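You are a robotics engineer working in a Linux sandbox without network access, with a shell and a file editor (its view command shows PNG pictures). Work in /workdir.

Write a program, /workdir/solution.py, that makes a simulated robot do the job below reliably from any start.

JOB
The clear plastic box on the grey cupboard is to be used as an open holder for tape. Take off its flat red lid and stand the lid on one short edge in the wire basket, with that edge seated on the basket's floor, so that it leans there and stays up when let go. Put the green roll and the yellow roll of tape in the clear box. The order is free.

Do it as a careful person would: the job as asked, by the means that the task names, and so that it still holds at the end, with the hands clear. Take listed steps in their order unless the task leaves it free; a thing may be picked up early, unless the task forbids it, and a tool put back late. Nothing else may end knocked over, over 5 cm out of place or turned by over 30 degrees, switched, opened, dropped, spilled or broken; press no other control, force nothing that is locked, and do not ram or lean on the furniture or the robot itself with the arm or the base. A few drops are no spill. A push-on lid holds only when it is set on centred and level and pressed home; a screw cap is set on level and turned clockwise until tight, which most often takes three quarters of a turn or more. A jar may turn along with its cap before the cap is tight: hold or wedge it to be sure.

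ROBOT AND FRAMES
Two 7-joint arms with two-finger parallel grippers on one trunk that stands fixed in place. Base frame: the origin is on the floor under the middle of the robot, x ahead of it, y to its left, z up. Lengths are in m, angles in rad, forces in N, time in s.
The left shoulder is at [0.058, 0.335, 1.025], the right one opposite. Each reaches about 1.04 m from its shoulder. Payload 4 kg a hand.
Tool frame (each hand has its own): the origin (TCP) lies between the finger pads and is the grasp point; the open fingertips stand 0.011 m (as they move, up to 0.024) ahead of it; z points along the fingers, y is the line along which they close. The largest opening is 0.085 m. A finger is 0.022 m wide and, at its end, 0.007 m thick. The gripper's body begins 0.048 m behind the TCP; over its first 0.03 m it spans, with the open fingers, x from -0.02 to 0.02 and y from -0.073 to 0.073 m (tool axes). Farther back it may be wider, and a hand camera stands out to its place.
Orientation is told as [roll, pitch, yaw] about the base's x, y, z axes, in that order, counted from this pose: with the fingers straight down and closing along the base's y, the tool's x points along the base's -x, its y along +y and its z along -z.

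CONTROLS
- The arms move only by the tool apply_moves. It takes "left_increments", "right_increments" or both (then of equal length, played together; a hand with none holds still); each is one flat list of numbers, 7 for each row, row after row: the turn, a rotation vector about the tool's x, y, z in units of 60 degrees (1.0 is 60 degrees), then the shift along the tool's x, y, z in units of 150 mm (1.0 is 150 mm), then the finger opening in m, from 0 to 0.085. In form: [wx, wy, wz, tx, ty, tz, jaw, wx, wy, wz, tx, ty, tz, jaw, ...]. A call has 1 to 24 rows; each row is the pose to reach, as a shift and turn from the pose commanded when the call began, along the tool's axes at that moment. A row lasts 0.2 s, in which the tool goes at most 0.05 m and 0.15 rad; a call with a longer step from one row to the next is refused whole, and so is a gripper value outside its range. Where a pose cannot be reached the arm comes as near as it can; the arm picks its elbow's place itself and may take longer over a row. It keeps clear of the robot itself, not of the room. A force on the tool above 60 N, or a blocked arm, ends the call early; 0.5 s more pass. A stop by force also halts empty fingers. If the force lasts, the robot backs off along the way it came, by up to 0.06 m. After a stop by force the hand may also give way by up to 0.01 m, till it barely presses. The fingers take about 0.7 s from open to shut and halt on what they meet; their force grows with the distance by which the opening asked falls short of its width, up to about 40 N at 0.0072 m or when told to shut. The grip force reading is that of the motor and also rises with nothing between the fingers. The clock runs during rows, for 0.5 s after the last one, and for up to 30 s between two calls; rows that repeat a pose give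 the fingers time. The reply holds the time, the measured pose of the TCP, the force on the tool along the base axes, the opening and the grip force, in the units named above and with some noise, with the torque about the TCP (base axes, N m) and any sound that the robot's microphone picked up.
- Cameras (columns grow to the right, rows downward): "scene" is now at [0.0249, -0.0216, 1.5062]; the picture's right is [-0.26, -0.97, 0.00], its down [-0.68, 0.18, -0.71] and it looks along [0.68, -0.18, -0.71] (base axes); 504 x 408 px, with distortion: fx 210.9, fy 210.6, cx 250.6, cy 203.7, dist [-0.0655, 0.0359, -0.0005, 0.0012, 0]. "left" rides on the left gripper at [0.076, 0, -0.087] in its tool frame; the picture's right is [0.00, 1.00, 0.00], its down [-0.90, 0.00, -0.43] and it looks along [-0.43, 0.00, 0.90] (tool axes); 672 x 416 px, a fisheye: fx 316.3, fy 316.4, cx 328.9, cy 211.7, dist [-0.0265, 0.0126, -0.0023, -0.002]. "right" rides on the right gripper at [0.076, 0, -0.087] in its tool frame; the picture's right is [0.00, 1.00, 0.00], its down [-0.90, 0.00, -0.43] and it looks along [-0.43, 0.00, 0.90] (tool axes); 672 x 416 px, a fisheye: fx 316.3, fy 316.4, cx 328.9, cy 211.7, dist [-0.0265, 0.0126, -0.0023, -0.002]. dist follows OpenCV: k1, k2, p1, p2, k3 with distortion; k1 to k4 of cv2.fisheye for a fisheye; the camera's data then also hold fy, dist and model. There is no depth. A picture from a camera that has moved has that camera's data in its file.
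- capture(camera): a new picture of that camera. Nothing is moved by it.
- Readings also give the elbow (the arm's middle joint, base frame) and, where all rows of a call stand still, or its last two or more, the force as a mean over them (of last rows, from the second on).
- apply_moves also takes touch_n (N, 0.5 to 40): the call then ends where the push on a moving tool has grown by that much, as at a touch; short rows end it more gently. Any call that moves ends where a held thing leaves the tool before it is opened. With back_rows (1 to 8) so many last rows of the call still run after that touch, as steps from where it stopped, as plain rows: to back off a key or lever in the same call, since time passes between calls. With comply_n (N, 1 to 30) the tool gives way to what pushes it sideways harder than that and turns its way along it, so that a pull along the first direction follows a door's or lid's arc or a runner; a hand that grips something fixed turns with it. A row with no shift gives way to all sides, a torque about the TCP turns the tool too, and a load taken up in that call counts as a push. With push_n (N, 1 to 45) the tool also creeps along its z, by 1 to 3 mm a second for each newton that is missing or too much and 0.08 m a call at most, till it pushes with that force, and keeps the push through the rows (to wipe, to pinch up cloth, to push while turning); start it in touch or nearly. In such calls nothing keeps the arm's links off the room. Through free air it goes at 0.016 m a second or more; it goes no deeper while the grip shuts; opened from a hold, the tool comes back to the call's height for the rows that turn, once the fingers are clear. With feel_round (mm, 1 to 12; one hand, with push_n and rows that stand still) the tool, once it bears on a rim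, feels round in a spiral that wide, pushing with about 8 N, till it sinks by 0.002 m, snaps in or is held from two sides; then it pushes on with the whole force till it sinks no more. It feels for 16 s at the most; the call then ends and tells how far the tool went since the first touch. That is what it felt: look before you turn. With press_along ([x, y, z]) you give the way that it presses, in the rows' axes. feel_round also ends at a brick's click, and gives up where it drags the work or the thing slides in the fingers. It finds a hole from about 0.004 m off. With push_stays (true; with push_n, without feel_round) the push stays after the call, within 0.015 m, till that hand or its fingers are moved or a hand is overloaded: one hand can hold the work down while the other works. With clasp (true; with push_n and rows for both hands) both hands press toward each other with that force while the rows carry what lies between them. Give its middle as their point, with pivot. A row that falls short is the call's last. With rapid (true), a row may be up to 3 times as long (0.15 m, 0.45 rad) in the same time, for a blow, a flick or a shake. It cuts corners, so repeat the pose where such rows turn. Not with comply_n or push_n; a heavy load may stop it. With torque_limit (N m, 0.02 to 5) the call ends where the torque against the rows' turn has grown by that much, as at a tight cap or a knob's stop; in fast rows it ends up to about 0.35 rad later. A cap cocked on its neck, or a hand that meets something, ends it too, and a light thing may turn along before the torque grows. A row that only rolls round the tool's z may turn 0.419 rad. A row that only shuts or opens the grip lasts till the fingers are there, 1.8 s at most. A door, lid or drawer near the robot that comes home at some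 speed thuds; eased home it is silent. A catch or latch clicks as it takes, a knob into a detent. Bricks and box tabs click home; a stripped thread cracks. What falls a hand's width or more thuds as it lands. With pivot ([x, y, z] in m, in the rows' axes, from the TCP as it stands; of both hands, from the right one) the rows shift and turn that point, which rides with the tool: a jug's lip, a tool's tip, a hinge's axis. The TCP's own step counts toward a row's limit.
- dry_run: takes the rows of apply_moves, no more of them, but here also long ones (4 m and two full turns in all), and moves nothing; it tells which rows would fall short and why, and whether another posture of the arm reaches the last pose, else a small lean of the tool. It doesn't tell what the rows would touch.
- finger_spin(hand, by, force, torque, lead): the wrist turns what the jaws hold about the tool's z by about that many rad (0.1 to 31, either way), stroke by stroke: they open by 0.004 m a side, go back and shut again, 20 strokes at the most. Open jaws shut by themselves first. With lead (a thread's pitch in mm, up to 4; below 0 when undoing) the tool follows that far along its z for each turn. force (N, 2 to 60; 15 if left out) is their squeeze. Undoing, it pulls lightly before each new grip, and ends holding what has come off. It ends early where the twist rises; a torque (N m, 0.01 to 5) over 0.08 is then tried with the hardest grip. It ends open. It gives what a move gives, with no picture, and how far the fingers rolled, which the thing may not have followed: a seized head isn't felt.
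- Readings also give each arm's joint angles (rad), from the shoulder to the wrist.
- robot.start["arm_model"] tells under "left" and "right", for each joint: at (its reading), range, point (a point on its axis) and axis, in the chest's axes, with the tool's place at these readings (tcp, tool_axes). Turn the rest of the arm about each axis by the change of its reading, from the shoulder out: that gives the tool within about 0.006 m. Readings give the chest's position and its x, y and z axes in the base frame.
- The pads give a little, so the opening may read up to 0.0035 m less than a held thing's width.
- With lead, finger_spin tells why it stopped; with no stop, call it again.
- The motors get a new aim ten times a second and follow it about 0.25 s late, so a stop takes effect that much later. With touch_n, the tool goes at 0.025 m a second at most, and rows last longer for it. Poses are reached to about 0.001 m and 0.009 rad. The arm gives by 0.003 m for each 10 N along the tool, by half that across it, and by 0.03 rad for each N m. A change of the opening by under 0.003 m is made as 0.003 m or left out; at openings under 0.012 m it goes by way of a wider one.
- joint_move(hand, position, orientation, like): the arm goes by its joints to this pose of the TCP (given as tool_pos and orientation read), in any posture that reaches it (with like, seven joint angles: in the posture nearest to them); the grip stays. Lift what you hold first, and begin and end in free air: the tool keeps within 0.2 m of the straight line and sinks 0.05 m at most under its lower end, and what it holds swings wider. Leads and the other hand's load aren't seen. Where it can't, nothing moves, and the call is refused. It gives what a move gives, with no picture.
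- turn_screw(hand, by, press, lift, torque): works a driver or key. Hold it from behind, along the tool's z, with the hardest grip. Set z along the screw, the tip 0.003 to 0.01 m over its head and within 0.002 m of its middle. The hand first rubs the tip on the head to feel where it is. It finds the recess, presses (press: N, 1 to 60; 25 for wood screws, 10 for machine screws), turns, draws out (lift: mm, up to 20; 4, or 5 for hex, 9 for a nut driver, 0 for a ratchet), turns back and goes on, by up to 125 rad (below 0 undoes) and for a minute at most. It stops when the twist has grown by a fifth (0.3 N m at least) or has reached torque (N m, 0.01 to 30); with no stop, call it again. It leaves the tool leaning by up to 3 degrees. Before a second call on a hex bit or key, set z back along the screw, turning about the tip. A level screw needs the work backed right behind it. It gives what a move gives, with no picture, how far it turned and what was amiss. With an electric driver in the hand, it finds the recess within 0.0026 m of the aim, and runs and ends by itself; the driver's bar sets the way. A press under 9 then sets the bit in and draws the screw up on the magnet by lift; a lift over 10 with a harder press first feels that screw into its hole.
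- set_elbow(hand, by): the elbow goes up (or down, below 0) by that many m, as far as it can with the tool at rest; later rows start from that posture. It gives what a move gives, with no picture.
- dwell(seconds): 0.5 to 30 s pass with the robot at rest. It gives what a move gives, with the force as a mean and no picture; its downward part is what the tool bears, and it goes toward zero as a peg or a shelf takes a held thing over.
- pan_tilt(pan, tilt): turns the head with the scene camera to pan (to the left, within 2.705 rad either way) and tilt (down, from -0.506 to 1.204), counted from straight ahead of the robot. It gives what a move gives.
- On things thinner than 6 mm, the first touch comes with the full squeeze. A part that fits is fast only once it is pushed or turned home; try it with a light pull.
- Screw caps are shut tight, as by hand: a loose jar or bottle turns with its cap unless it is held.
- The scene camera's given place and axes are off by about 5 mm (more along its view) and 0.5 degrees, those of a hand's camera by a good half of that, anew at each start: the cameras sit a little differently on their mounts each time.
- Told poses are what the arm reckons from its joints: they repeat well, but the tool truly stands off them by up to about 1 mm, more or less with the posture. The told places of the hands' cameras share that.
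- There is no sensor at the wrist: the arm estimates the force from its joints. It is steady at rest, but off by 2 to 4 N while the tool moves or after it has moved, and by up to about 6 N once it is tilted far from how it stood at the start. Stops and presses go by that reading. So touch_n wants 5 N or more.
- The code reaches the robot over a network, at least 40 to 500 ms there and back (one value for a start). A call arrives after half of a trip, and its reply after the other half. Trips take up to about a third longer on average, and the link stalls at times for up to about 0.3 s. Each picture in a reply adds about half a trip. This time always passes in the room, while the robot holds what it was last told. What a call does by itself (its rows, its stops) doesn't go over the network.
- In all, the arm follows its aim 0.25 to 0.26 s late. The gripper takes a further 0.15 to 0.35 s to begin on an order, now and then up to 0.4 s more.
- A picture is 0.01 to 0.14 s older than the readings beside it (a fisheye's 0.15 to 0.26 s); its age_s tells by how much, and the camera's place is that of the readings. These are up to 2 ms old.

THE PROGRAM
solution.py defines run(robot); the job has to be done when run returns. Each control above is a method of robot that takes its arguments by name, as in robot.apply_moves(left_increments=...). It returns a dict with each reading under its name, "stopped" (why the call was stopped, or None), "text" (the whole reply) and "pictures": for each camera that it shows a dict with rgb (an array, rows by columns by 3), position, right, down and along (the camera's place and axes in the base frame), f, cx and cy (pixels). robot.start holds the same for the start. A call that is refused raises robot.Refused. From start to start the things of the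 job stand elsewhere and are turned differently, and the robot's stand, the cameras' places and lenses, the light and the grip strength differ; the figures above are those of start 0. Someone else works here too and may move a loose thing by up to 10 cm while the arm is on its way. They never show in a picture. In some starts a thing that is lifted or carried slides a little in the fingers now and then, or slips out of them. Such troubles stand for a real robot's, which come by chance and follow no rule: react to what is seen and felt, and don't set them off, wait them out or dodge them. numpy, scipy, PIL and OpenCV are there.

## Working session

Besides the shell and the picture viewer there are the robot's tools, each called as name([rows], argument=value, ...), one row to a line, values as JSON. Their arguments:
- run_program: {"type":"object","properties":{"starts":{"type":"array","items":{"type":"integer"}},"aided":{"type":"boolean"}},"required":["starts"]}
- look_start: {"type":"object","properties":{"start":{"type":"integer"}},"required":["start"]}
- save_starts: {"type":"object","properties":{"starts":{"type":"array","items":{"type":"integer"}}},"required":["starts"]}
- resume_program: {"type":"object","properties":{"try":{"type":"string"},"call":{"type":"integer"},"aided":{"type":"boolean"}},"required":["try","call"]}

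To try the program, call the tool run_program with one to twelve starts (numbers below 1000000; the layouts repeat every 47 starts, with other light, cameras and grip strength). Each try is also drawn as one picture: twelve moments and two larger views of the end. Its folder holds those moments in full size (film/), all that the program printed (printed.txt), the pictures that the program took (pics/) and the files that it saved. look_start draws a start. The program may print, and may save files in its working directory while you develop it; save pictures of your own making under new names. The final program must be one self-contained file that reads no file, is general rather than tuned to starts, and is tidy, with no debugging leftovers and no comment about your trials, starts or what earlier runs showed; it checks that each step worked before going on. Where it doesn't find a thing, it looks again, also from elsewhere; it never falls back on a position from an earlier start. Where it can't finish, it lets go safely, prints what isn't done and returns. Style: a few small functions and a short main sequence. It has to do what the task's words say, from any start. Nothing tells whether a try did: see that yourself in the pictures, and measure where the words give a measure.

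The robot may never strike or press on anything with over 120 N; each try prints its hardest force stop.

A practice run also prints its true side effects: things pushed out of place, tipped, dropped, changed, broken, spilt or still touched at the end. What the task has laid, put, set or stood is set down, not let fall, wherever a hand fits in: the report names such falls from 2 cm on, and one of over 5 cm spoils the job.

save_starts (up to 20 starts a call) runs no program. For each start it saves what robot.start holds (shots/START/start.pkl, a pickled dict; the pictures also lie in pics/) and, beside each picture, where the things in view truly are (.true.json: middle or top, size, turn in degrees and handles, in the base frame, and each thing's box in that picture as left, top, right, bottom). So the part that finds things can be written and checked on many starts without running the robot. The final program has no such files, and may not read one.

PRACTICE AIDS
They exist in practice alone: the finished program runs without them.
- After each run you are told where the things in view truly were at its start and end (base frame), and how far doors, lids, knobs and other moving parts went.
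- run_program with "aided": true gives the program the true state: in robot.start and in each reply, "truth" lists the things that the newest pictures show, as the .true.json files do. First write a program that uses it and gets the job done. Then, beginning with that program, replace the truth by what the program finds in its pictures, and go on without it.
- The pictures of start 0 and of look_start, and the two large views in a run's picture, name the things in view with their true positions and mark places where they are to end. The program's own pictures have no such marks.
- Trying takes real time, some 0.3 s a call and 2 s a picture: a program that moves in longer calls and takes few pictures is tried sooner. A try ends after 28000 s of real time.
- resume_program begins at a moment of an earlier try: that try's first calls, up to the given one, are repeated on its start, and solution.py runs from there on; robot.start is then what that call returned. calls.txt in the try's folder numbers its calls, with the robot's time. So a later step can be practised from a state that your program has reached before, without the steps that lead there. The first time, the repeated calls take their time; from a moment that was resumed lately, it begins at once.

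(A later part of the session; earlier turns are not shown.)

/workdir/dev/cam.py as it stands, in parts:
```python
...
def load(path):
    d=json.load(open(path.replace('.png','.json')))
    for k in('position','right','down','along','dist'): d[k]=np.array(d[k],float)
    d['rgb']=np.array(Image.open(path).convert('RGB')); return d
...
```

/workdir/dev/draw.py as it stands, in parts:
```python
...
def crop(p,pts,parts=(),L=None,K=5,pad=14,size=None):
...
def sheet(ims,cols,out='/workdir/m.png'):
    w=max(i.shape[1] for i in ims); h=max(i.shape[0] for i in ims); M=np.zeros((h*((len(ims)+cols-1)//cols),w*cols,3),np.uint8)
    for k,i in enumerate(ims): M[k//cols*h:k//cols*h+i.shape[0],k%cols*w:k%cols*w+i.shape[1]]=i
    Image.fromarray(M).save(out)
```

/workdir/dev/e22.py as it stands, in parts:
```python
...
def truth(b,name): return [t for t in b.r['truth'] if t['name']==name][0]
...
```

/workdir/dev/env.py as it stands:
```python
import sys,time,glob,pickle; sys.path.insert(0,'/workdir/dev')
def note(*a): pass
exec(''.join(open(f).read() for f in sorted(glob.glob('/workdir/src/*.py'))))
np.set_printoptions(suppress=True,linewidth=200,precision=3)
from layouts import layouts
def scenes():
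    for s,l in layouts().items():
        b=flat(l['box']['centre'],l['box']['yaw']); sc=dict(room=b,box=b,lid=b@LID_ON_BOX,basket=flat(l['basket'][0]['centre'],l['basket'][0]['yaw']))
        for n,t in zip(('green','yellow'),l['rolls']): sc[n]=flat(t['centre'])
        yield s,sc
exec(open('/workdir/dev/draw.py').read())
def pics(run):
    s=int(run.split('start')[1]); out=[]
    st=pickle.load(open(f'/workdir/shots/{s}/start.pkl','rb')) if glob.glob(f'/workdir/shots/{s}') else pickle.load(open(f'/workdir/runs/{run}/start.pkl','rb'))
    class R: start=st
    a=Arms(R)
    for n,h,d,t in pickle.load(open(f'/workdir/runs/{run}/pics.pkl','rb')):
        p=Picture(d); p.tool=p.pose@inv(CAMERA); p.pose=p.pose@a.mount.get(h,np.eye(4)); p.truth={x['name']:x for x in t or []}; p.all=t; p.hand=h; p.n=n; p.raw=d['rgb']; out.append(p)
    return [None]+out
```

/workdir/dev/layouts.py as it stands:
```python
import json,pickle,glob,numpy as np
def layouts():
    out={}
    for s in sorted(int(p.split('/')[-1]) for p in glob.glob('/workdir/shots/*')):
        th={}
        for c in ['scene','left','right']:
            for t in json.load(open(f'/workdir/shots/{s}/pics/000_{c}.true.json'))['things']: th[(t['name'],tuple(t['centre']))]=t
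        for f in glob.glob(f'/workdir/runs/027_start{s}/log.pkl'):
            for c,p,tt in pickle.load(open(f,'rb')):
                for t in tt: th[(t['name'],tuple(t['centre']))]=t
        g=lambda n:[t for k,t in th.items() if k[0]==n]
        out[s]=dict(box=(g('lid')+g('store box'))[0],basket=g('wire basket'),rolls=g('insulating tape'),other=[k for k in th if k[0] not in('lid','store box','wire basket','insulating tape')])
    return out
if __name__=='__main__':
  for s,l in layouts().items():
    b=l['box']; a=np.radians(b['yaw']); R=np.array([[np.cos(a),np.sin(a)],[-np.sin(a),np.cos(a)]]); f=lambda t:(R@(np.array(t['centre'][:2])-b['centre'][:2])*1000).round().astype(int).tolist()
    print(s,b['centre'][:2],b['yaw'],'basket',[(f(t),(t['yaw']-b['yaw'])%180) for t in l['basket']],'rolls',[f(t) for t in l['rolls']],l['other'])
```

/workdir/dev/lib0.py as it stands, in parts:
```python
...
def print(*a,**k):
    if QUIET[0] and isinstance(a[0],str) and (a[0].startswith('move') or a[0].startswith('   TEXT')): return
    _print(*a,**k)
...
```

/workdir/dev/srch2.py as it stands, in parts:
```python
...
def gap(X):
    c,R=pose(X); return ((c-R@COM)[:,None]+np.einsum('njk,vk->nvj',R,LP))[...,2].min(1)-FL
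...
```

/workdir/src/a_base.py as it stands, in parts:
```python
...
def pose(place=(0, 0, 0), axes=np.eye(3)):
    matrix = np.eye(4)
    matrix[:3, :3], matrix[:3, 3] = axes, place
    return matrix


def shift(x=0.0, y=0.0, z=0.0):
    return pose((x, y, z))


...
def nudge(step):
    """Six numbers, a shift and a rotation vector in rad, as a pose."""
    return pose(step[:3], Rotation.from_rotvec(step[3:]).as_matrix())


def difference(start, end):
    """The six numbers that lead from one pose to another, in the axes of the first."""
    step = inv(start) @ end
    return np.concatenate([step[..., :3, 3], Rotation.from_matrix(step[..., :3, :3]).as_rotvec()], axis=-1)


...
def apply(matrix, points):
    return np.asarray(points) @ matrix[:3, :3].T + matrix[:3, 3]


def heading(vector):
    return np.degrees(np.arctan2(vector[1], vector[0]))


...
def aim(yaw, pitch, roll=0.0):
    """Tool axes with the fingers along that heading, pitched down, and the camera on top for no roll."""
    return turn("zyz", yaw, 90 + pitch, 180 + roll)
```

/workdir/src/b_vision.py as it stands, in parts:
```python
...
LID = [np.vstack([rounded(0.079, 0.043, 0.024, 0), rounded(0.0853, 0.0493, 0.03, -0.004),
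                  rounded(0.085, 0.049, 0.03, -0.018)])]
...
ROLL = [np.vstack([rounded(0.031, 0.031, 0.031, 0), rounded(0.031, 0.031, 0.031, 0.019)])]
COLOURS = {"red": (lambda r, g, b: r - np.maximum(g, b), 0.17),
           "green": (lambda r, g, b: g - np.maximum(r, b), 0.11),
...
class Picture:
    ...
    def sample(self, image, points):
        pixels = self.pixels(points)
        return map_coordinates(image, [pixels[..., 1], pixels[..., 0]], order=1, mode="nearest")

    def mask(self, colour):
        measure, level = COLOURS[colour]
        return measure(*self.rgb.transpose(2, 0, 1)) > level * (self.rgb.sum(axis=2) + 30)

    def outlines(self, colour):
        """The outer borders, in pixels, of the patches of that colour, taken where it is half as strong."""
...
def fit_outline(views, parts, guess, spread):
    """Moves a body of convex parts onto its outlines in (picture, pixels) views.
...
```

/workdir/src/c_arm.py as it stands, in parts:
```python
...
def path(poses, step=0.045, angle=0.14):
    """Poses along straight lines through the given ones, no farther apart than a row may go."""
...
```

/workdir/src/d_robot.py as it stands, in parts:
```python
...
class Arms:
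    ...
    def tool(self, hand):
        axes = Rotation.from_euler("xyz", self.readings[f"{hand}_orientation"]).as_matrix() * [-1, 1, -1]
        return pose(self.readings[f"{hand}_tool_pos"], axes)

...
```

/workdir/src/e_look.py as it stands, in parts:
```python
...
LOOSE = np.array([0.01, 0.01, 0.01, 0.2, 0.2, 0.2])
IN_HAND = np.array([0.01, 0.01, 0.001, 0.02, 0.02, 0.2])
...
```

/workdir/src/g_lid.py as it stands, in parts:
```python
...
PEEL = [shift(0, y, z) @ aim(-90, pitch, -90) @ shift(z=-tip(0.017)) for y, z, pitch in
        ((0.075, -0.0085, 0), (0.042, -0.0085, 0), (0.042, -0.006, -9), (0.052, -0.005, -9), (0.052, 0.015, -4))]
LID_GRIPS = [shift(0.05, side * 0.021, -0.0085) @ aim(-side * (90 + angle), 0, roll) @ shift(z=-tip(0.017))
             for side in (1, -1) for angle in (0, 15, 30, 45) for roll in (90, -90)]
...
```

```bash
cd /workdir && nproc && free -g | head -2 && cat dev/srch.py dev/srch2.py dev/grid2.py dev/e22.py; cat dev/draw.py
```

```text
2
               total        used        free      shared  buff/cache   available
Mem:               3           0           3           0           0           3
import sys,pickle,time; sys.path.insert(0,'dev')
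from dyn import *
np.set_printoptions(suppress=True,linewidth=220)
def sink(X):
    """lower along the lid's long axis until first contact; shift sideways greedily"""
    X=X.copy(); rng=np.random.default_rng(1)
    for it in range(260):
        Y=X+np.column_stack([rng.normal(0,1.0,(len(X),2)),-np.abs(rng.normal(0,1.0,len(X))),np.zeros((len(X),3))])*(2 if it<80 else 0.6 if it<180 else 0.2)
        ok=contacts(*pose(Y))[0].min(1)>0; X[ok]=Y[ok]
    return X
if __name__=='__main__':
    seed=int(sys.argv[1]); mu=float(sys.argv[2]); rng=np.random.default_rng(seed); N=6000
    X=np.column_stack([rng.uniform(0,52,N),rng.uniform(-22,22,N),rng.uniform(18,32,N),rng.choice([0,-180],N)+rng.uniform(45,90,N),rng.uniform(-30,30,N),rng.uniform(-35,35,N)])
    X=X[contacts(*pose(X))[0].min(1)>0][:600]; print(len(X)); t=time.time(); X=sink(X); print(time.time()-t)
    o=simulate(X,mu,T=0.9); o['X0']=X; pickle.dump(o,open(f'/tmp/dyn_{seed}_{mu}.pkl','wb')); print(time.time()-t,o['ok'].sum())
    for i in [i for i in np.argsort(o['gap']) if o['ok'][i]][:25]: print(X[i].round(0),'->',describe(o,i))
import sys,pickle,time; sys.path.insert(0,'dev')
from dyn import *
np.set_printoptions(suppress=True,linewidth=220)
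def gap(X):
    c,R=pose(X); return ((c-R@COM)[:,None]+np.einsum('njk,vk->nvj',R,LP))[...,2].min(1)-FL
def sink(X,rng,turn=0.0):
    X=X.copy(); N=len(X)
    for it in range(400):
        s=2.5 if it<120 else 0.8 if it<300 else 0.25
        Y=X+np.column_stack([rng.normal(0,1.0,(N,2)),rng.normal(-0.3,0.4,N),rng.normal(0,turn,(N,3))])*s
        ok=(contacts(*pose(Y))[0].min(1)>0)&(Y[:,2]<X[:,2]+0.1*s); X[ok]=Y[ok]
    return X
if __name__=='__main__':
    seed=int(sys.argv[1]); rng=np.random.default_rng(seed); N=60000
    X=np.column_stack([rng.uniform(-5,55,N),rng.uniform(-28,28,N),rng.uniform(20,40,N),rng.choice([0,-180],N)+rng.uniform(40,90,N),rng.uniform(-45,45,N),rng.uniform(-45,45,N)])
    X=np.vstack([x[(contacts(*pose(x))[0].min(1)>0)&(gap(x)<21)] for x in np.array_split(X,30)])[:3000]; print(len(X)); t=time.time()
    X=np.vstack([sink(x,rng,0.25) for x in np.array_split(X,6)]); g=gap(X); print(time.time()-t,np.histogram(g,[-1,1,3,5,7,9,12,20])[0])
    X=X[g<8.5]; pickle.dump(X,open(f'/tmp/deep_{seed}.pkl','wb'))
    for mu in(0.4,0.7):
        o=simulate(X,mu,T=1.2); o['X0']=X; pickle.dump(o,open(f'/tmp/dyn2_{seed}_{mu}.pkl','wb')); print('mu',mu,len(X),time.time()-t,o['ok'].sum())
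        for i in [i for i in np.argsort(o['gap']) if o['ok'][i]][:16]: print(X[i].round(0),'->',describe(o,i))
import sys,pickle,time; sys.path.insert(0,'dev')
from dyn import *
from srch2 import gap
np.set_printoptions(suppress=True,linewidth=250)
def sink(X,rng):
    X=X.copy(); N=len(X)
    for it in range(900):
        s=3 if it<300 else 1.0 if it<600 else 0.25
        Y=X+np.column_stack([rng.normal(0,1.0,(N,2)),rng.normal(-0.25,0.4,N),rng.normal(0,0.8,N),np.zeros((N,2))])*s
        ok=(contacts(*pose(Y))[0].min(1)>0)&(Y[:,2]<X[:,2]+0.1*s); X[ok]=Y[ok]
    return X
if __name__=='__main__':
    rng=np.random.default_rng(0)
    leans=np.arange(0,37,3.); tilts=np.arange(-33,7,3.)
    G=np.array([[l,t] for l in leans for t in tilts]); K=3
    X=[]
    for l,t in G:
        c=np.column_stack([rng.uniform(25,52,300),rng.uniform(-28,0,300),rng.uniform(25,50,300),rng.uniform(-128,-112,300),np.full(300,l),np.full(300,t)])
        c=c[contacts(*pose(c))[0].min(1)>0]; c=c[np.argsort(c[:,2])][:K]
        while len(c)<K: c=np.vstack([c,[40,-10,90,-120,l,t]])
        X.append(c)
    X=sink(np.vstack(X),rng).reshape(len(G),K,6); X=X[np.arange(len(G)),X[:,:,2].argmin(1)]
    print('held gap; rows lean, cols tilt',tilts); 
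    for l,r in zip(leans,gap(X).reshape(len(leans),-1)): print(l,r.round(1))
    out={'X':X}
    for mu in(0.3,0.45,0.6):
        o=simulate(X,mu,T=1.5); out[mu]=o; print('mu',mu)
        for l,ok,g,ti,x in zip(leans,o['ok'].reshape(len(leans),-1),o['gap'].reshape(len(leans),-1),o['tilt'].reshape(len(leans),-1),o['X'].reshape(len(leans),-1,6)):
            print(f'{l:3.0f}',' '.join(f'{a:4.1f}({y[4]:3.0f},{y[5]:3.0f})' if k else '      -      ' for k,a,y in zip(ok,g,x)))
    pickle.dump(out,open('/tmp/grid2.pkl','wb'))
G0=(np.array([-0.048,0.1267,0.0086]),np.array([[0.017,0.0072,0.9998],[0.9999,-0.0001,-0.017],[-0.0,1.0,-0.0072]]))
def flip(x): return [-x[0],-x[1],x[2],x[3]+180,x[4],x[5]]
def truth(b,name): return [t for t in b.r['truth'] if t['name']==name][0]
def regauge(b,h,G,bk):
    from scipy.optimize import brentq
    b.move(h,*tool_for(lid_in_basket(bk,[-35,0,85,61,0,12]),G),hold=2); t=truth(b,'lid'); L=lid_from(b.pose(h),G)
    ext=t['foot_top_z'][1]-t['foot_top_z'][0]
    f=lambda a:np.abs((L[1]@rot(UP,a))[2])@[0.098,0.17,0.017]-ext
    a=min(np.radians(np.arange(-11,11,0.1)),key=lambda a:abs(f(a))); R=L[1]@rot(UP,a)
    G=rel((np.array(t['centre'])-R@[0,0.085,0.0085],R),b.pose(h)); print('  regauge',np.degrees(a).round(1),G[0].round(4)); return G
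def state(b):
    t=truth(b,'lid'); k=truth(b,'wire basket'); q=rot(UP,-np.radians(k['yaw']))@(np.array(t['centre'])-[k['centre'][0],k['centre'][1],0.8])*1000
    return f"c {q.round(0)} tilt {90-t['tilt']} yaw {(t['yaw']-k['yaw'])%360} foot {t['foot_top_z']} bk {k['centre']} {k['yaw']} {k['tilt']}"
def run(robot):
    b=Bot(robot); b.jaw={'left':0.04,'right':0.0}; h='right'; QUIET[0]=True; G=G0
    for S,M,F in PATHS:
        k=truth(b,'wire basket'); bk=(k['centre'],np.radians(k['yaw']-180)); print('POSE',F)
        G=regauge(b,h,G,bk)
        at=lambda x:tool_for(lid_in_basket(bk,flip(x)),G)
        b.move(h,*at(S)); b.move(h,*at(M),v=0.005,w=0.03,hold=2); F0=np.array(b.r[h+'_wrist_force'])
        b.move(h,*at(F),v=0.004,w=0.03,hold=2); print('  at F',state(b),(b.r[h+'_wrist_force']-F0).round(1))
        b.move(h,b.cmd[h][0]-0.002*UP,v=0.001,hold=2); print('  -2  ',state(b),(b.r[h+'_wrist_force']-F0).round(1))
        for j in(0.021,0.03,0.045,0.06,0.075):
            b.move(h,jaw=j,hold=1); print('  jaw',j,state(b))
        b.r=robot.dwell(seconds=8); print('  dwell',state(b)); b.snap('left')
        for j in(0.06,0.045,0.03,0.02,0.0): b.move(h,jaw=j)
        b.move(h,*at(M),v=0.004,w=0.03); b.move(h,*at(S),v=0.005,w=0.03)
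        if b.r[h+'_grip_width']<0.01: print('lost'); return
from PIL import Image
def crop(p,pts,parts=(),L=None,K=5,pad=14,size=None):
    lo=np.maximum(pts.min(0)-pad,0).astype(int); hi=(pts.max(0)+pad).astype(int)
    if size: K=size/max(hi-lo)
    im=np.clip(p.rgb[lo[1]:hi[1],lo[0]:hi[0]],0,255).astype(np.uint8); im=cv2.resize(im,None,fx=K,fy=K,interpolation=cv2.INTER_CUBIC)
    f=lambda q:((q-lo+.5)*K).astype(np.int32)
    for q in f(pts): cv2.circle(im,tuple(q.tolist()),1,(0,255,255),-1)
    for part in parts:
        W=apply(L,part); to=L[:3,3]-p.pose[:3,3]; F=inv(pose(p.pose[:3,3])@aim(heading(to),-np.degrees(np.arcsin(to[2]/norm(to))))); c=apply(F,W)
        v=ConvexHull(c[:,:2]/c[:,2:]).vertices; W=W[np.r_[v,v[0]]]; W=np.vstack([np.linspace(a,b,8) for a,b in zip(W,W[1:])])
        cv2.polylines(im,[f(p.pixels(W))],False,(255,255,0),1)
    return im
def sheet(ims,cols,out='/workdir/m.png'):
    w=max(i.shape[1] for i in ims); h=max(i.shape[0] for i in ims); M=np.zeros((h*((len(ims)+cols-1)//cols),w*cols,3),np.uint8)
    for k,i in enumerate(ims): M[k//cols*h:k//cols*h+i.shape[0],k%cols*w:k%cols*w+i.shape[1]]=i
    Image.fromarray(M).save(out)
```

```bash
cd /workdir && cat > /tmp/v.py <<'E'
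exec(open('/workdir/dev/env.py').read())
P=pics('031_start2')
from PIL import Image
ims=[P[i].raw for i in (7,8,9,10,13,14)]
im=np.vstack([np.hstack(ims[i:i+2]) for i in (0,2,4)])
Image.fromarray(im.astype(np.uint8)).save('m.png')
E
python /tmp/v.py
```

```text
(no output)
```

View /workdir/m.png

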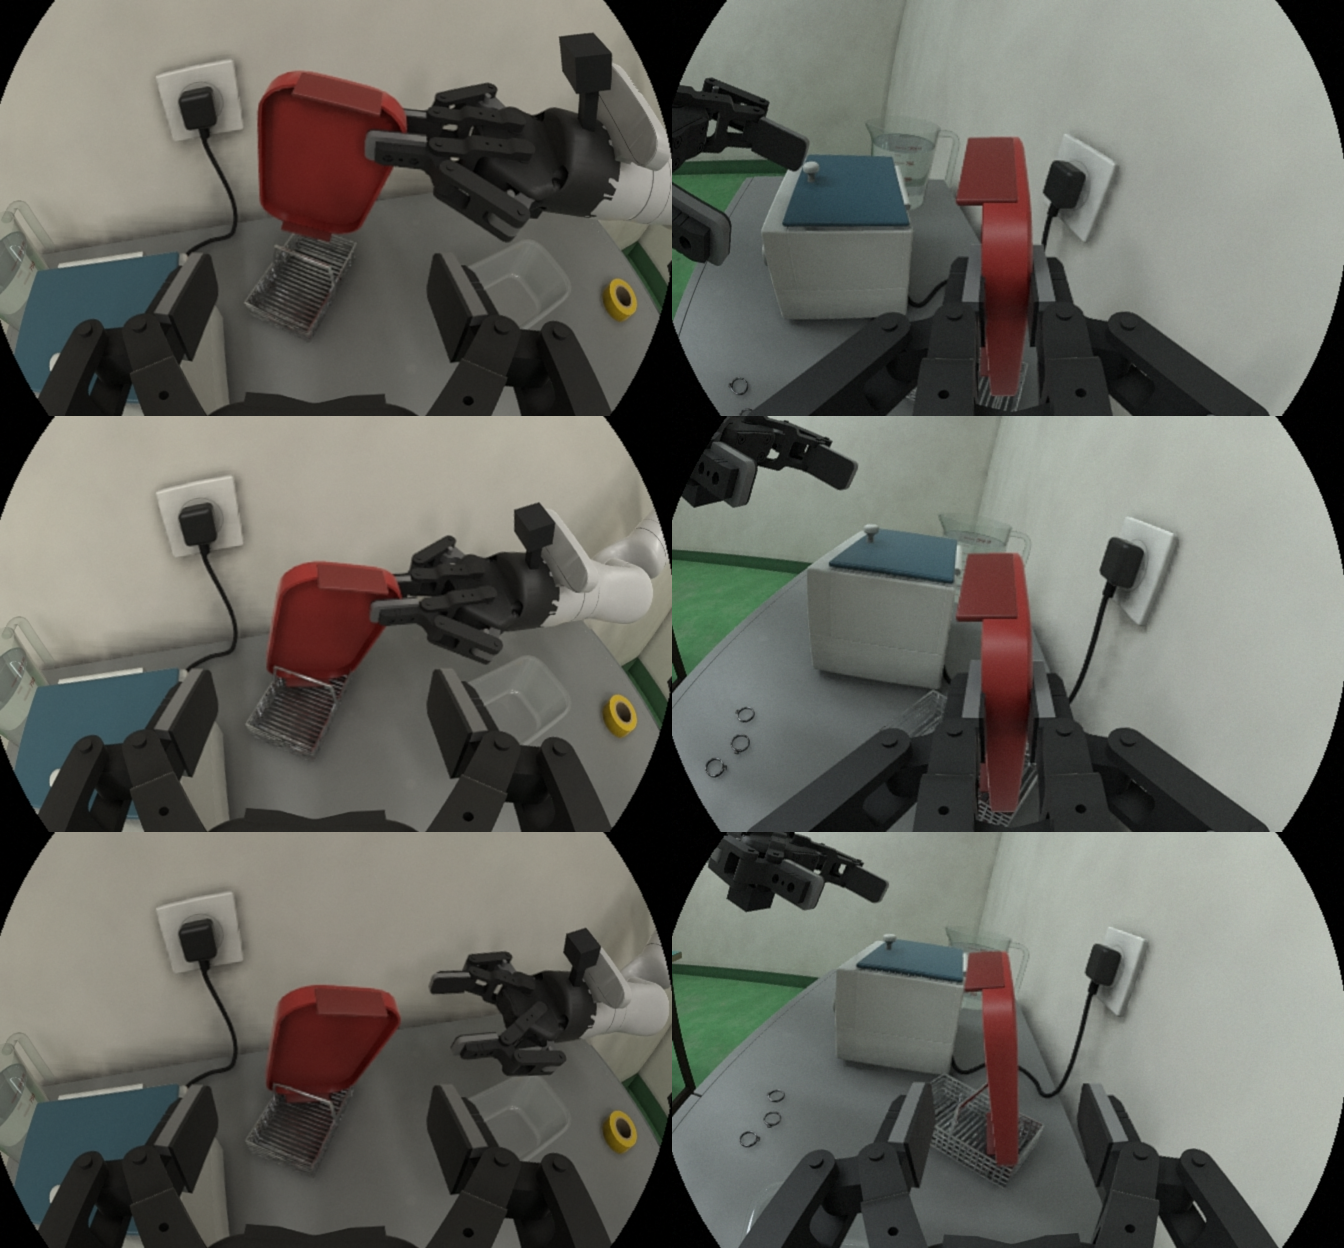

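```bash
cd /workdir && ls /tmp/*.pkl; python - <<'E'
import pickle,sys; sys.path.insert(0,'dev')
from dyn import *
from srch2 import gap
np.set_printoptions(suppress=True,linewidth=250)
try:
    out=pickle.load(open('/tmp/grid2.pkl','rb'))
    leans=np.arange(0,37,3.); tilts=np.arange(-33,7,3.); X=out['X']
    print(tilts)
    for l,r in zip(leans,gap(X).reshape(len(leans),-1)): print(l,r.round(1))
    for mu in (0.3,0.45,0.6):
        o=out[mu]; print(mu)
        for l,ok,g,x in zip(leans,o['ok'].reshape(len(leans),-1),o['gap'].reshape(len(leans),-1),o['X'].reshape(len(leans),-1,6)):
            print(f'{l:3.0f}',' '.join(f'{a:4.1f}({y[4]:3.0f},{y[5]:3.0f})' if k else '      -      ' for k,a,y in zip(ok,g,x)))
except Exception as e: print(e)
E
for r in 023 024 025 026; do echo == $r; grep -E 'POSE|at F|dwell|lost' runs/${r}_start13/printed.txt | cut -c1-150; done
```

```text
/tmp/deep_1.pkl
/tmp/deep_2.pkl
/tmp/dyn2_1_0.4.pkl
/tmp/dyn2_1_0.7.pkl
/tmp/dyn2_2_0.4.pkl
/tmp/dyn2_2_0.7.pkl
/tmp/dyn_1_0.35.pkl
/tmp/dyn_1_0.8.pkl
/tmp/grid2.pkl
[-33. -30. -27. -24. -21. -18. -15. -12.  -9.  -6.  -3.   0.   3.   6.]
0.0 [6.9 7.1 8.2 8.2 8.  7.4 6.9 6.9 7.  7.6 8.4 9.7 8.8 9.6]
3.0 [5.9 6.  6.8 7.1 7.7 7.1 6.2 6.1 6.2 6.7 8.1 8.6 7.6 7.8]
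6.0 [5.3 5.  5.7 6.5 6.5 6.4 5.5 5.8 5.4 6.1 6.8 7.7 6.5 6.8]
9.0 [3.6 3.9 4.6 5.3 5.6 6.5 5.2 4.8 4.8 5.7 6.6 6.9 5.7 4.8]
12.0 [2.8 3.  3.6 4.4 4.8 5.6 5.  4.2 4.2 4.9 5.2 6.3 4.9 4.4]
15.0 [1.8 2.3 2.9 3.7 4.4 5.1 4.9 3.7 3.9 4.1 4.6 5.4 4.1 3. ]
18.0 [1.3 1.7 2.6 3.6 4.2 4.7 4.7 3.8 3.3 3.5 4.  5.  3.4 2.4]
21.0 [1.  2.1 2.7 3.6 4.1 4.4 4.6 3.9 2.9 3.5 3.4 4.3 3.1 1.6]
24.0 [1.7 2.4 3.1 3.8 4.  4.2 4.5 3.8 2.8 2.9 3.  4.2 2.3 1.1]
27.0 [2.1 2.8 3.4 4.1 4.1 4.1 4.3 4.  3.  2.9 2.7 3.2 1.8 0.6]
30.0 [2.8 3.4 3.9 4.3 4.3 4.2 4.3 4.  3.7 2.3 2.3 2.9 1.4 0.8]
33.0 [3.4 4.2 4.8 4.6 4.5 4.2 4.2 4.2 3.7 3.  2.1 2.5 1.5 1. ]
36.0 [4.3 4.9 5.4 5.1 4.7 4.4 4.3 4.2 3.6 3.2 2.1 2.9 2.1 1.6]
0.3
  0       -             -             -             -             -             -             -             -        6.9( -0, -9)       -             -             -             -        8.8(  1,  1)
  3       -             -             -        7.2(  2,-24)       -        6.4(  1,-15)       -        6.5(  1,-12)  6.3(  2, -9)  6.6(  3, -6)       -        8.4(  3,  0)       -             -      
  6       -             -             -             -        5.9(  8,-21)  5.5(  6,-15)  5.4(  6,-15)       -        5.3(  6, -9)       -             -             -             -             -      
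  9       -             -             -             -             -             -        4.6(  9,-14)       -             -             -             -             -             -             -      
 12       -             -             -             -             -             -             -             -             -             -             -             -             -             -      
 15       -             -             -             -             -             -             -        3.4( 16,-12)       -             -             -             -             -             -      
 18       -             -             -             -             -             -             -             -             -             -             -             -             -             -      
 21       -             -             -             -             -             -             -             -             -             -             -             -             -             -      
 24       -             -             -             -             -             -             -             -             -             -             -             -             -             -      
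 27       -             -             -             -             -             -             -             -             -             -             -             -             -             -      
 30       -             -        3.8( 32,-29)       -             -             -             -             -             -             -             -             -             -             -      
 33       -             -        4.5( 34,-27)       -             -             -             -             -             -             -             -             -             -             -      
 36       -             -             -             -             -             -             -             -             -             -        2.1( 38, -3)       -             -             -      
0.45
  0       -             -             -             -             -             -             -             -        6.9( -0, -9)  7.5( -1, -6)       -             -        8.7( -1,  3)  7.9(  3,  2)
  3       -             -             -        7.2(  2,-24)       -        6.5(  1,-15)  6.6(  1,-15)  6.4(  1,-12)  6.3(  2, -9)  6.4(  4, -6)       -        8.4(  3,  0)       -        6.5(  6,  3)
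  6       -             -             -        4.7( 22,-24)  6.2(  7,-21)  6.3(  6,-18)  5.3(  7,-15)       -        5.3(  6, -9)       -             -        6.8(  8,  0)  6.0(  7,  3)       -      
  9       -             -             -             -             -             -        4.6(  9,-14)  4.2( 12,-11)  3.7( 46, -4)       -             -             -             -             -      
 12       -             -             -        2.4( 26,-30)  5.0( 33,-23)       -        3.6( 15,-12)  3.3( 17,-11)  3.4( 44, -4)       -             -             -             -             -      
 15       -             -             -        2.5( 25,-29)  4.8( 32,-23)       -        4.0( 16,-13)  3.5( 16,-12)  3.9( 46, -4)       -             -             -             -             -      
 18       -             -             -        2.7( 25,-28)       -             -        4.1( 20,-14)  2.9( 20,-10)  2.8( 40, -4)  3.4( 44, -4)       -             -             -             -      
 21       -             -        2.4( 24,-29)  3.2( 24,-26)       -             -        3.8( 25,-13)  2.9( 25,-10)  2.4( 27, -7)       -        3.9( 46, -4)       -             -        1.4( 36,  6)
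 24       -             -        2.7( 26,-29)  3.4( 27,-26)       -             -             -        3.5( 26,-11)  2.4( 26, -8)       -        3.8( 46, -4)       -        3.5( 41,  2)  0.8( 33,  6)
 27       -             -        3.2( 29,-28)  4.2( 29,-24)       -             -             -             -        3.0( 40, -5)       -        3.8( 46, -4)  2.8( 37,  0)  1.5( 34,  3)  0.6( 32,  6)
 30       -             -        3.7( 31,-28)  4.5( 32,-25)       -             -             -             -             -        2.3( 38, -3)  2.4( 39, -2)  2.5( 36,  0)  1.4( 33,  3)  0.8( 33,  6)
 33       -             -        4.5( 34,-27)  5.2( 37,-25)       -             -             -             -        3.2( 42, -5)       -        2.1( 38, -3)  2.4( 35,  0)  1.6( 34,  3)  1.0( 34,  6)
 36       -             -             -             -             -             -             -             -        4.3( 47, -8)  2.4( 39, -3)  2.0( 37, -3)  2.8( 37, -0)  2.4( 37,  3)  2.0( 38,  5)
0.6
  0       -             -             -             -        7.7( -2,-21)  6.8( -1,-17)  6.7( -1,-15)       -        6.9( -0, -9)  7.5( -1, -6)       -             -        8.9( -3,  2)  8.7( -0,  2)
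  3  6.7(  1,-40)  3.7(  8,-39)  0.5( 29,-39)  7.2(  2,-24)       -        6.5(  2,-15)  6.5(  1,-15)  6.4(  2,-12)  6.1(  3, -9)  6.3(  4, -6)       -        8.4(  3,  0)  2.5( 41,  6)  2.7( 41,  6)
  6       -        0.4( 27,-37)  0.8( 28,-37)  4.6( 15,-23)  6.2(  7,-21)  6.3(  6,-18)  5.2(  7,-15)  2.7( 26, -8)  5.2(  7, -9)  5.3( 10, -5)  3.5( 41,  1)  6.9(  8,  0)  6.0(  7,  3)       -      
  9  0.5( 28,-38)  0.6( 23,-34)  1.0( 22,-33)  2.6( 19,-27)  4.6( 30,-23)       -        4.6(  9,-14)  4.1( 12,-11)  3.3( 43, -3)       -             -        2.7( 39,  3)  1.7( 37,  6)  1.5( 37,  8)
 12       -        0.8( 26,-36)  2.1( 19,-29)  2.8( 18,-26)  4.4( 29,-23)       -        3.3( 17,-11)  3.2( 18,-11)  3.8( 45, -5)  3.6( 42, -1)  2.5( 37,  1)  2.1( 37,  3)       -             -      
 15  0.5( 23,-35)  1.1( 22,-33)  2.1( 19,-28)  3.2( 17,-25)  4.4( 29,-23)       -        2.9( 20,-10)  3.5( 16,-12)  2.8( 38, -4)  3.1( 41, -2)  2.5( 36,  1)  1.7( 35,  3)  1.0( 34,  6)  0.9( 34,  8)
 18  0.5( 23,-35)  1.3( 20,-31)  2.4( 19,-27)  3.1( 21,-25)  4.6( 32,-23)       -        4.1( 19,-14)  2.7( 23, -9)  2.3( 31, -6)  2.3( 37, -2)  2.8( 37,  0)  2.2( 37,  3)  0.9( 33,  5)  0.6( 32,  8)
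 21  0.7( 26,-36)  1.9( 23,-31)  2.5( 22,-28)  3.3( 22,-25)  4.7( 33,-23)       -        4.3( 22,-14)  2.3( 31, -6)  2.5( 24, -8)  3.2( 43, -3)  2.5( 35,  0)  4.1( 42,  0)  2.2( 38,  4)  0.4( 31,  7)
 24  1.6( 26,-34)  2.2( 26,-31)  2.7( 25,-28)  3.5( 26,-25)  4.9( 36,-23)       -             -        3.4( 26,-11)  2.4( 26, -8)       -        2.6( 36, -1)  3.5( 40,  1)  1.3( 34,  4)  0.4( 31,  7)
 27  2.1( 29,-34)  2.7( 29,-31)  3.2( 28,-28)  4.1( 29,-24)  5.4( 39,-24)       -             -        3.6( 30,-11)  2.6( 29, -8)       -        2.9( 39, -2)  1.8( 34,  1)  1.2( 33,  4)  0.6( 32,  6)
 30  3.0( 34,-35)  3.4( 32,-31)  3.7( 31,-28)  4.4( 32,-24)       -             -             -             -        3.5( 40, -6)  2.0( 33, -5)  2.0( 36, -2)  2.0( 34,  1)  1.3( 33,  3)  0.7( 33,  6)
 33  4.0( 37,-35)       -        4.6( 34,-27)  4.8( 35,-25)       -             -             -        4.0( 45, -8)  4.0( 45, -6)  3.4( 40, -5)  2.0( 37, -2)  2.2( 34,  0)  1.6( 34,  3)  1.0( 34,  6)
 36       -             -        5.9( 39,-29)  5.7( 40,-25)  6.4( 46,-24)  7.2( 53,-23)       -        6.3( 56,-15)  3.6( 41, -8)  2.3( 38, -3)  2.0( 37, -3)  2.8( 37, -0)  2.3( 37,  3)  1.7( 37,  6)
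== 023
== 024
== 025
== 026
POSE [49.0, -3.5, 24.6, -119.0, 28.0, 9.0]
  at F c [ 1.  6. 95.] tilt 28 yaw 172.0 foot [0.809, 0.98] bk [0.875, 0.008, 0.83] 135.0 0 [-0.3 -0.4 -1. ]
  dwell c [-5. 13. 88.] tilt 38 yaw 159.0 foot [0.814, 0.962] bk [0.875, 0.009, 0.83] 135.0 0
POSE [48.0, -8.0, 25.0, -119.0, 32.0, 4.0]
  at F c [-1. 11. 92.] tilt 32 yaw 159.0 foot [0.813, 0.972] bk [0.875, 0.007, 0.83] 134.0 0 [-0.3  1.2  2.2]
  dwell c [-7. 15. 86.] tilt 42 yaw 155.0 foot [0.817, 0.955] bk [0.875, 0.007, 0.83] 134.0 0
POSE [38.0, -13.4, 20.7, -121.0, 9.0, -10.0]
  at F c [ 32.   9. 103.] tilt 7 yaw 90.0 foot [0.81, 0.995] bk [0.874, -0.002, 0.83] 129.0 0 [0.  1.  0.7]
  dwell c [ 30.   9. 101.] tilt 6 yaw 91.0 foot [0.808, 0.993] bk [0.873, -0.001, 0.83] 128.0 0
POSE [54.4, 2.7, 22.9, -100.0, 15.4, 7.4]
  at F c [ 23.  -3. 102.] tilt 12 yaw 202.0 foot [0.811, 0.993] bk [0.873, -0.001, 0.83] 128.0 0 [ 2.2  0.8 -0.4]
  dwell c [10.  3. 96.] tilt 24 yaw 178.0 foot [0.811, 0.982] bk [0.873, -0.002, 0.83] 128.0 0
POSE [33.6, -12.2, 18.9, -121.7, -1.0, -11.0]
  at F c [ 40.   6. 103.] tilt -3 yaw 40.0 foot [0.81, 0.995] bk [0.875, -0.003, 0.83] 127.0 0 [0.  2.9 1. ]
  dwell c [51. -3. 97.] tilt -17 yaw 358.0 foot [0.807, 0.987] bk [0.874, -0.003, 0.83] 126.0 0
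POSE [29.7, 5.9, 15.5, -123.4, -29.0, 3.0]
  at F c [ 58. -25.  94.] tilt -31 yaw 315.0 foot [0.814, 0.974] bk [0.866, -0.009, 0.83] 126.0 0 [2.2 2.8 0.1]
  dwell c [ 67. -27.  85.] tilt -43 yaw 323.0 foot [0.817, 0.953] bk [0.866, -0.01, 0.83] 126.0 0
```

```bash
cd /workdir && grep -n -E 'PIC|follow|INBASKET|# basket' runs/031_start7/trace.txt | cut -c1-150 | sed -n '1,60p' | grep -A40 stand_lid | head -24; cat > /tmp/v.py <<'E'
exec(open('/workdir/dev/env.py').read())
ims=[]
for run,(a,b) in (('031_start2',(7,8)),('031_start2',(13,14)),('031_start7',(7,8))):
    P=pics(run)
    if a==7:
        c=np.array(P[b].truth['lid']['centre']); t=P[b].truth['lid']
        G=[P[b].tool@inv(g) for g in LID_GRIPS]; L0=min(G,key=lambda L:norm(apply(L,[0,0,-.0085])-c)+0.1*(L[2,2]<0)+0.1*(L[2,0]<0))
    else: L0=shift(*(np.array(P[b].truth['lid']['centre'])-apply(L,[0,0,-.0085])))@L
    views=[(P[i],max(P[i].outlines('red'),key=len)) for i in (a,b)]
    L,sh=fit_outline(views,LID,L0,LOOSE); print(sh,apply(L,[0,0,-.0085]),P[b].truth['lid'],difference(L0,L)*[1e3,1e3,1e3,57.3,57.3,57.3])
    ims+=[crop(p,o,LID,L,size=520) for p,o in views]
sheet([ims[i] for i in (0,2,4,1,3,5)],3)
E
python /tmp/v.py
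```

```text
91:58 tNone move_lid>stand_lid>picture left PIC7
92:60 tNone move_lid>stand_lid>picture right PIC8
93:# follow 0.488 [-6.8302 -8.8118  2.6486 -2.8546  0.8054  2.2683] [ 0.9538 -0.0204  0.952 ]
94:# basket [ 0.9225 -0.0182] 129.5 2.3311608
101:# INBASKET felt [  38.7  -15.2   22.9 -119.8   13.2  -13.1]
102:65 tNone move_lid>stand_lid>picture left PIC9
103:67 tNone move_lid>stand_lid>picture right PIC10
104:# follow 0.467 [ 2.1027  1.1925 -1.5472  1.9561 -0.3987  0.7828] [ 0.9485 -0.0258  0.9035]
105:# INBASKET seen [  36.6  -13.6   24.4 -117.9   12.3  -12.8]
116:74 tNone move_lid>stand_lid>picture left PIC11
117:76 tNone move_lid>stand_lid>picture right PIC12
118:# follow 0.201 [ -9.3938 -12.68    -2.9236   0.2104   1.6067 -13.2839] [ 0.9584 -0.0235  0.891 ]
122:79 tNone move_lid>stand_lid>picture left PIC13
123:81 tNone move_lid>stand_lid>picture right PIC14
135:    scene["lid"] = follow_lid([arms.picture(watcher), arms.picture(hand)], lid, LOOSE)
137:  File "solution.py", line 575, in follow_lid
0.6618625277161863 [ 0.948 -0.004  0.957] {'name': 'lid', 'centre': [0.947, -0.003, 0.958], 'size': [0.17, 0.098, 0.017], 'yaw': -29.0, 'tilt': 77, 'foot_top_z': [0.865, 1.051]} [-2.776 -2.484  1.801 -0.914  0.535 -0.478]
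0.7134416543574594 [ 0.948 -0.005  0.899] {'name': 'lid', 'centre': [0.947, -0.005, 0.9], 'size': [0.17, 0.098, 0.017], 'yaw': -15.0, 'tilt': 74, 'foot_top_z': [0.808, 0.992]} [-1.749 -3.774 -0.464 18.749 -2.116  5.029]
0.501577287066246 [ 0.954 -0.021  0.952] {'name': 'lid', 'centre': [0.95, -0.018, 0.955], 'size': [0.17, 0.098, 0.017], 'yaw': -103.0, 'tilt': 77, 'foot_top_z': [0.863, 1.047]} [-6.094 -7.666  3.019 -3.222  0.776  2.22 ]
```

View /workdir/m.png

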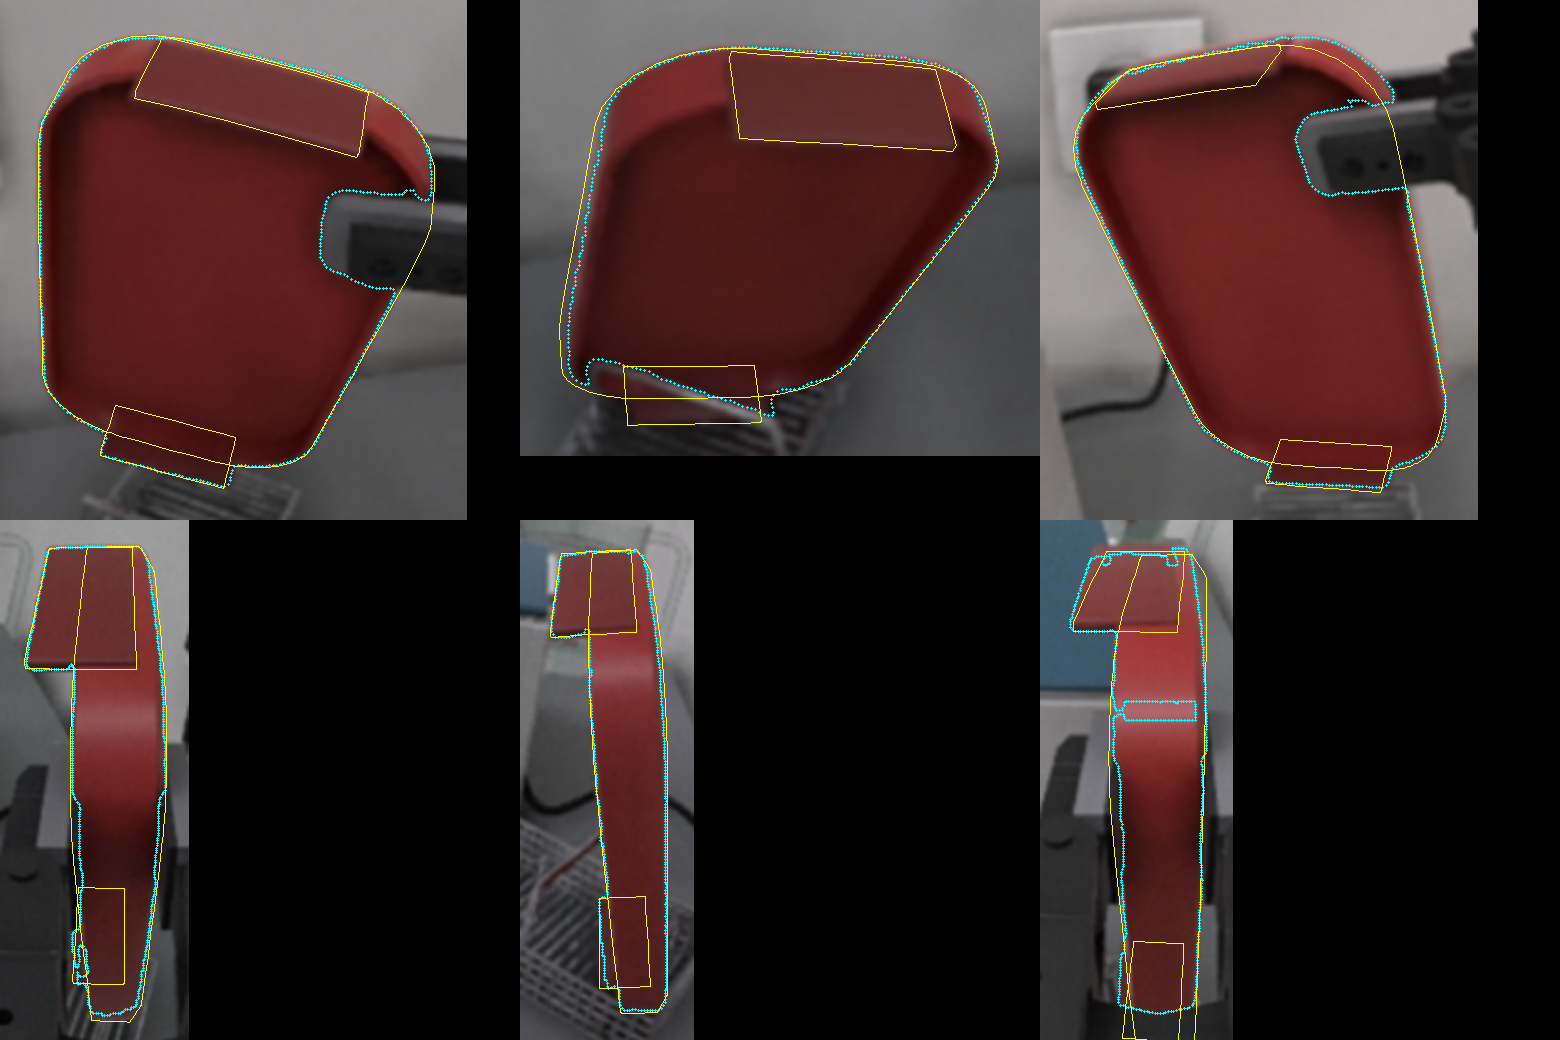

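```bash
cd /workdir && cat > dev/t4.py <<'E'
exec(open('/workdir/dev/env.py').read())
import re,os
def cases(runs):
    out=[]
    for run in runs:
        P=pics(run); tags={int(m[2]):m[1] for m in re.finditer(r'(\S+)>picture \w+ PIC(\d+)',open(f'runs/{run}/trace.txt').read())}
        for a in range(1,len(P)-1):
            if P[a+1].n==P[a].n+2 and ('hand_over' in tags[a] or 'stand_lid' in tags[a]) and 'lid' in P[a].truth:
                t=P[a].truth['lid']; c=np.array(t['centre'])
                G=[p.tool@inv(g) for p in P[a:a+2] for g in LID_GRIPS+[PEEL[1]]]
                views=[(p,o) for p in P[a:a+2] for o in p.outlines('red') if np.median(norm(np.cross(p.rays(o),c-p.pose[:3,3]),axis=1))<0.13]
                G=[L for L in G if norm(apply(L,[0,0,-.0085])-c)<0.009]
                if G:
                    L0=max(G,key=lambda L:sum(p.sample(p.mask('red')*1.,apply(L,[[x,y,-.025] for x in(-.085,.085) for y in(-.015,0,.015)])).sum() for p in P[a:a+2])-100*norm(apply(L,[0,0,-.0085])-c))
                    out.append((f'{run}:{a} {tags[a][-9:]}',views,L0,t))
    return out
def err(L,t):
    z=apply(L,list(product((-.085,.085),(-.049,.049),(0,-.017))))[:,2]
    return np.r_[(apply(L,[0,0,-.0085])-t['centre'])*1e3,np.degrees(np.arccos(L[2,2]))-t['tilt'],(np.ptp(z)-np.ptp(t['foot_top_z']))*1e3,(heading(L[:,0])-t['yaw']+90)%180-90].round(1)
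def fit2(views,parts,guess,spread,scales,ratio,wown=1):
    planes=[]
    for picture,pixels in views:
        eye,to=picture.pose[:3,3],guess[:3,3]-picture.pose[:3,3]
        facing=inv(pose(eye)@aim(heading(to),-np.degrees(np.arcsin(to[2]/norm(to)))))
        rays=picture.rays(pixels)@facing[:3,:3].T
        planes.append((facing,rays[:,:2]/np.maximum(rays[:,2:],0.05),1/(1/picture.focal[0]+wown*1e-3/norm(to))))
    def gaps(step):
        found=[]
        for facing,border,focal in planes:
            corners=[apply(facing@guess@nudge(step*spread),part) for part in parts]
            hulls=[ConvexHull(c[:,:2]/np.maximum(c[:,2:],0.01)).equations for c in corners]
            found.append(focal*np.min([(border@h[:,:2].T+h[:,2]).max(axis=1) for h in hulls],axis=0))
        return np.concatenate(found)
    def res(s,scale):
        g=gaps(s); k=np.where(g>0,ratio*scale,scale); return np.r_[k*np.tanh(g/k),3*s]
    step=np.zeros(6)
    for scale in scales: step=least_squares(res,step,args=(scale,),max_nfev=25,x_scale='jac',ftol=1e-4).x
    return guess@nudge(step*spread),np.mean(np.abs(gaps(step))<1.2),np.mean(gaps(step)>1.2)
if __name__=='__main__':
    C=cases([r for r in sorted(os.listdir('runs')) if r[:3] in sys.argv[1:]])
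    for name,views,L0,t in C:
        print(name,'guess',err(L0,t))
        L,s=fit_outline(views,LID,L0,IN_HAND); print('    old',err(L,t),round(s,2))
        for sc,r,w in (((4,1.5,0.6),5,0),((3,1,0.5),5,0.3)):
            L,s,o=fit2(views,LID,L0,IN_HAND,sc,r,w); print('    new',err(L,t),round(s,2),round(o,2))
E
python dev/t4.py 031
```

```text
031_start2:5 hand_over guess [ 0.3 -0.   1.3  nan -4.1 -0.2]
    old [-1.3 -2.2  3.3 -0.9 -2.4  0.7] 0.45
    new [-1.7  1.5  1.1  0.1 -1.3  0.6] 0.41 0.01
    new [-1.3  1.2  1.5 -0.4 -1.7  0.9] 0.47 0.01
031_start2:7 stand_lid guess [-3.  -0.2  0.3 -0.1  0.7  2.3]
    old [ 0.7 -1.4 -1.4 -0.4  0.2 -0.1] 0.6
    new [ 0.1 -1.1 -1.3 -0.2  0.2  0.7] 0.56 0.0
    new [ 0.  -1.  -1.3 -0.1  0.2  0.9] 0.62 0.0
031_start2:9 stand_lid guess [-2.3 -1.1  0.6  0.3  1.6  1.8]
    old [ 1.4 -0.8 -1.   0.   1.6  0.3] 0.5
    new [-0.2 -1.5 -0.6  0.2  1.2  0.6] 0.42 0.0
    new [-0.6 -0.8 -1.   0.9  1.4  2. ] 0.44 0.0
031_start2:11 stand_lid guess [-2.9 -2.7  0.6  3.3  3.6  7.7]
    old [ 1.  -0.8 -1.2  0.2 -0.2 -2.1] 0.5
    new [-0.2 -1.4 -0.7  0.5  0.9  0.6] 0.48 0.0
    new [-0.4 -1.3 -0.8  0.7  1.1  1. ] 0.54 0.0
031_start30:5 hand_over guess [ 0.3 -0.4  2.5  nan -4.5 -0.3]
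    old [ 2.9 -0.7  0.8  0.3  1.  -3.1] 0.65
    new [-5.5  3.8  2.8 -1.3 -1.9  1.3] 0.41 0.0
    new [-2.9  1.   3.4 -2.  -2.4 -1. ] 0.43 0.0
031_start30:7 hand_over guess [  4.9  -0.8   5.5   nan -12.1  -2.3]
    old [ 4.4  1.1  1.  -0.1  0.3 -1.4] 0.54
    new [-2.3  2.   3.4 -0.9 -2.9  1. ] 0.39 0.0
    new [-2.   2.3  3.6 -2.5 -7.8  0.9] 0.39 0.0
031_start30:9 stand_lid guess [ 1.3  0.4  5.5 -0.3 -0.2 -2.7]
    old [-0.7 -0.  -1.8  0.4  1.   0.9] 0.63
    new [-1.1 -0.2 -0.9  0.4  1.6  1.8] 0.57 0.0
    new [-1.3 -0.  -0.9  0.4  1.5  1.6] 0.6 0.0
031_start7:5 hand_over guess [ 1.7  0.3  2.7  nan -5.5 -0.8]
    old [-3.1 -3.8  3.7 -2.8 -5.2 -2.2] 0.49
    new [-1.9  1.4  1.9  0.  -0.4  0.3] 0.46 0.01
    new [-1.9  0.8  2.3 -0.5 -1.4  0.4] 0.53 0.0
031_start7:7 stand_lid guess [-4.1 -1.2  4.  -0.2  2.4 -6.2]
    old [ 3.8 -2.4 -3.  -1.5 -1.2  0.9] 0.49
    new [ 0.3 -1.2 -0.4 -0.5 -1.3  2.2] 0.37 0.0
    new [-0.1 -1.  -0.1 -0.6 -1.3  2.7] 0.44 0.0
031_start7:9 stand_lid guess [-3.1  0.5  4.3  0.3  2.8 -4.2]
    old [ 2.4 -0.7 -1.4 -0.3 -0.2  2.8] 0.47
    new [ 1.2  0.4 -0.4  0.8 -0.2  1.9] 0.39 0.01
    new [ 1.2  0.3 -0.5  0.8 -0.2  1.8] 0.46 0.01/workdir/dev/t4.py:19: RuntimeWarning: invalid value encountered in arccos
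  return np.r_[(apply(L,[0,0,-.0085])-t['centre'])*1e3,np.degrees(np.arccos(L[2,2]))-t['tilt'],(np.ptp(z)-np.ptp(t['foot_top_z']))*1e3,(heading(L[:,0])-t['yaw']+90)%180-90].round(1)
```

```bash
cd /workdir && sed -i 's/"red": (lambda r, g, b: r - np.maximum(g, b), 0.17)/"red": (lambda r, g, b: r - np.maximum(g, b) - np.maximum(g - b, 0), 0.1)/' src/b_vision.py && cat > /tmp/v.py <<'E'
__name__='x'
exec(open('/workdir/dev/t4.py').read())
C=cases(['031_start2','031_start30','031_start7']); ims=[]
for name,views,L0,t in [C[i] for i in (0,4,5,8)]:
    L,s,o=fit2(views,LID,L0,IN_HAND,(3,1,.5),3,.3); print(name,err(L,t),s,o,len(views))
    ims+=[crop(p,o,LID,L,size=400) for p,o in views if len(o)>100]
sheet(ims,4)
E
python /tmp/v.py
```

```text
031_start2:5 hand_over [-2.5  1.2  1.2 -0.3 -1.7  0.5] 0.4862204724409449 0.047244094488188976 2
031_start30:5 hand_over [-6.3  4.1  3.1 -1.5 -2.2  1.5] 0.49369747899159666 0.025210084033613446 2
031_start30:7 hand_over [-2.   2.2  3.5 -2.4 -7.5  0.9] 0.4511742892459827 0.0 2
031_start7:7 stand_lid [-0.2 -0.9  0.1 -0.6 -1.4  3.1] 0.5694117647058824 0.0035294117647058825 2
```

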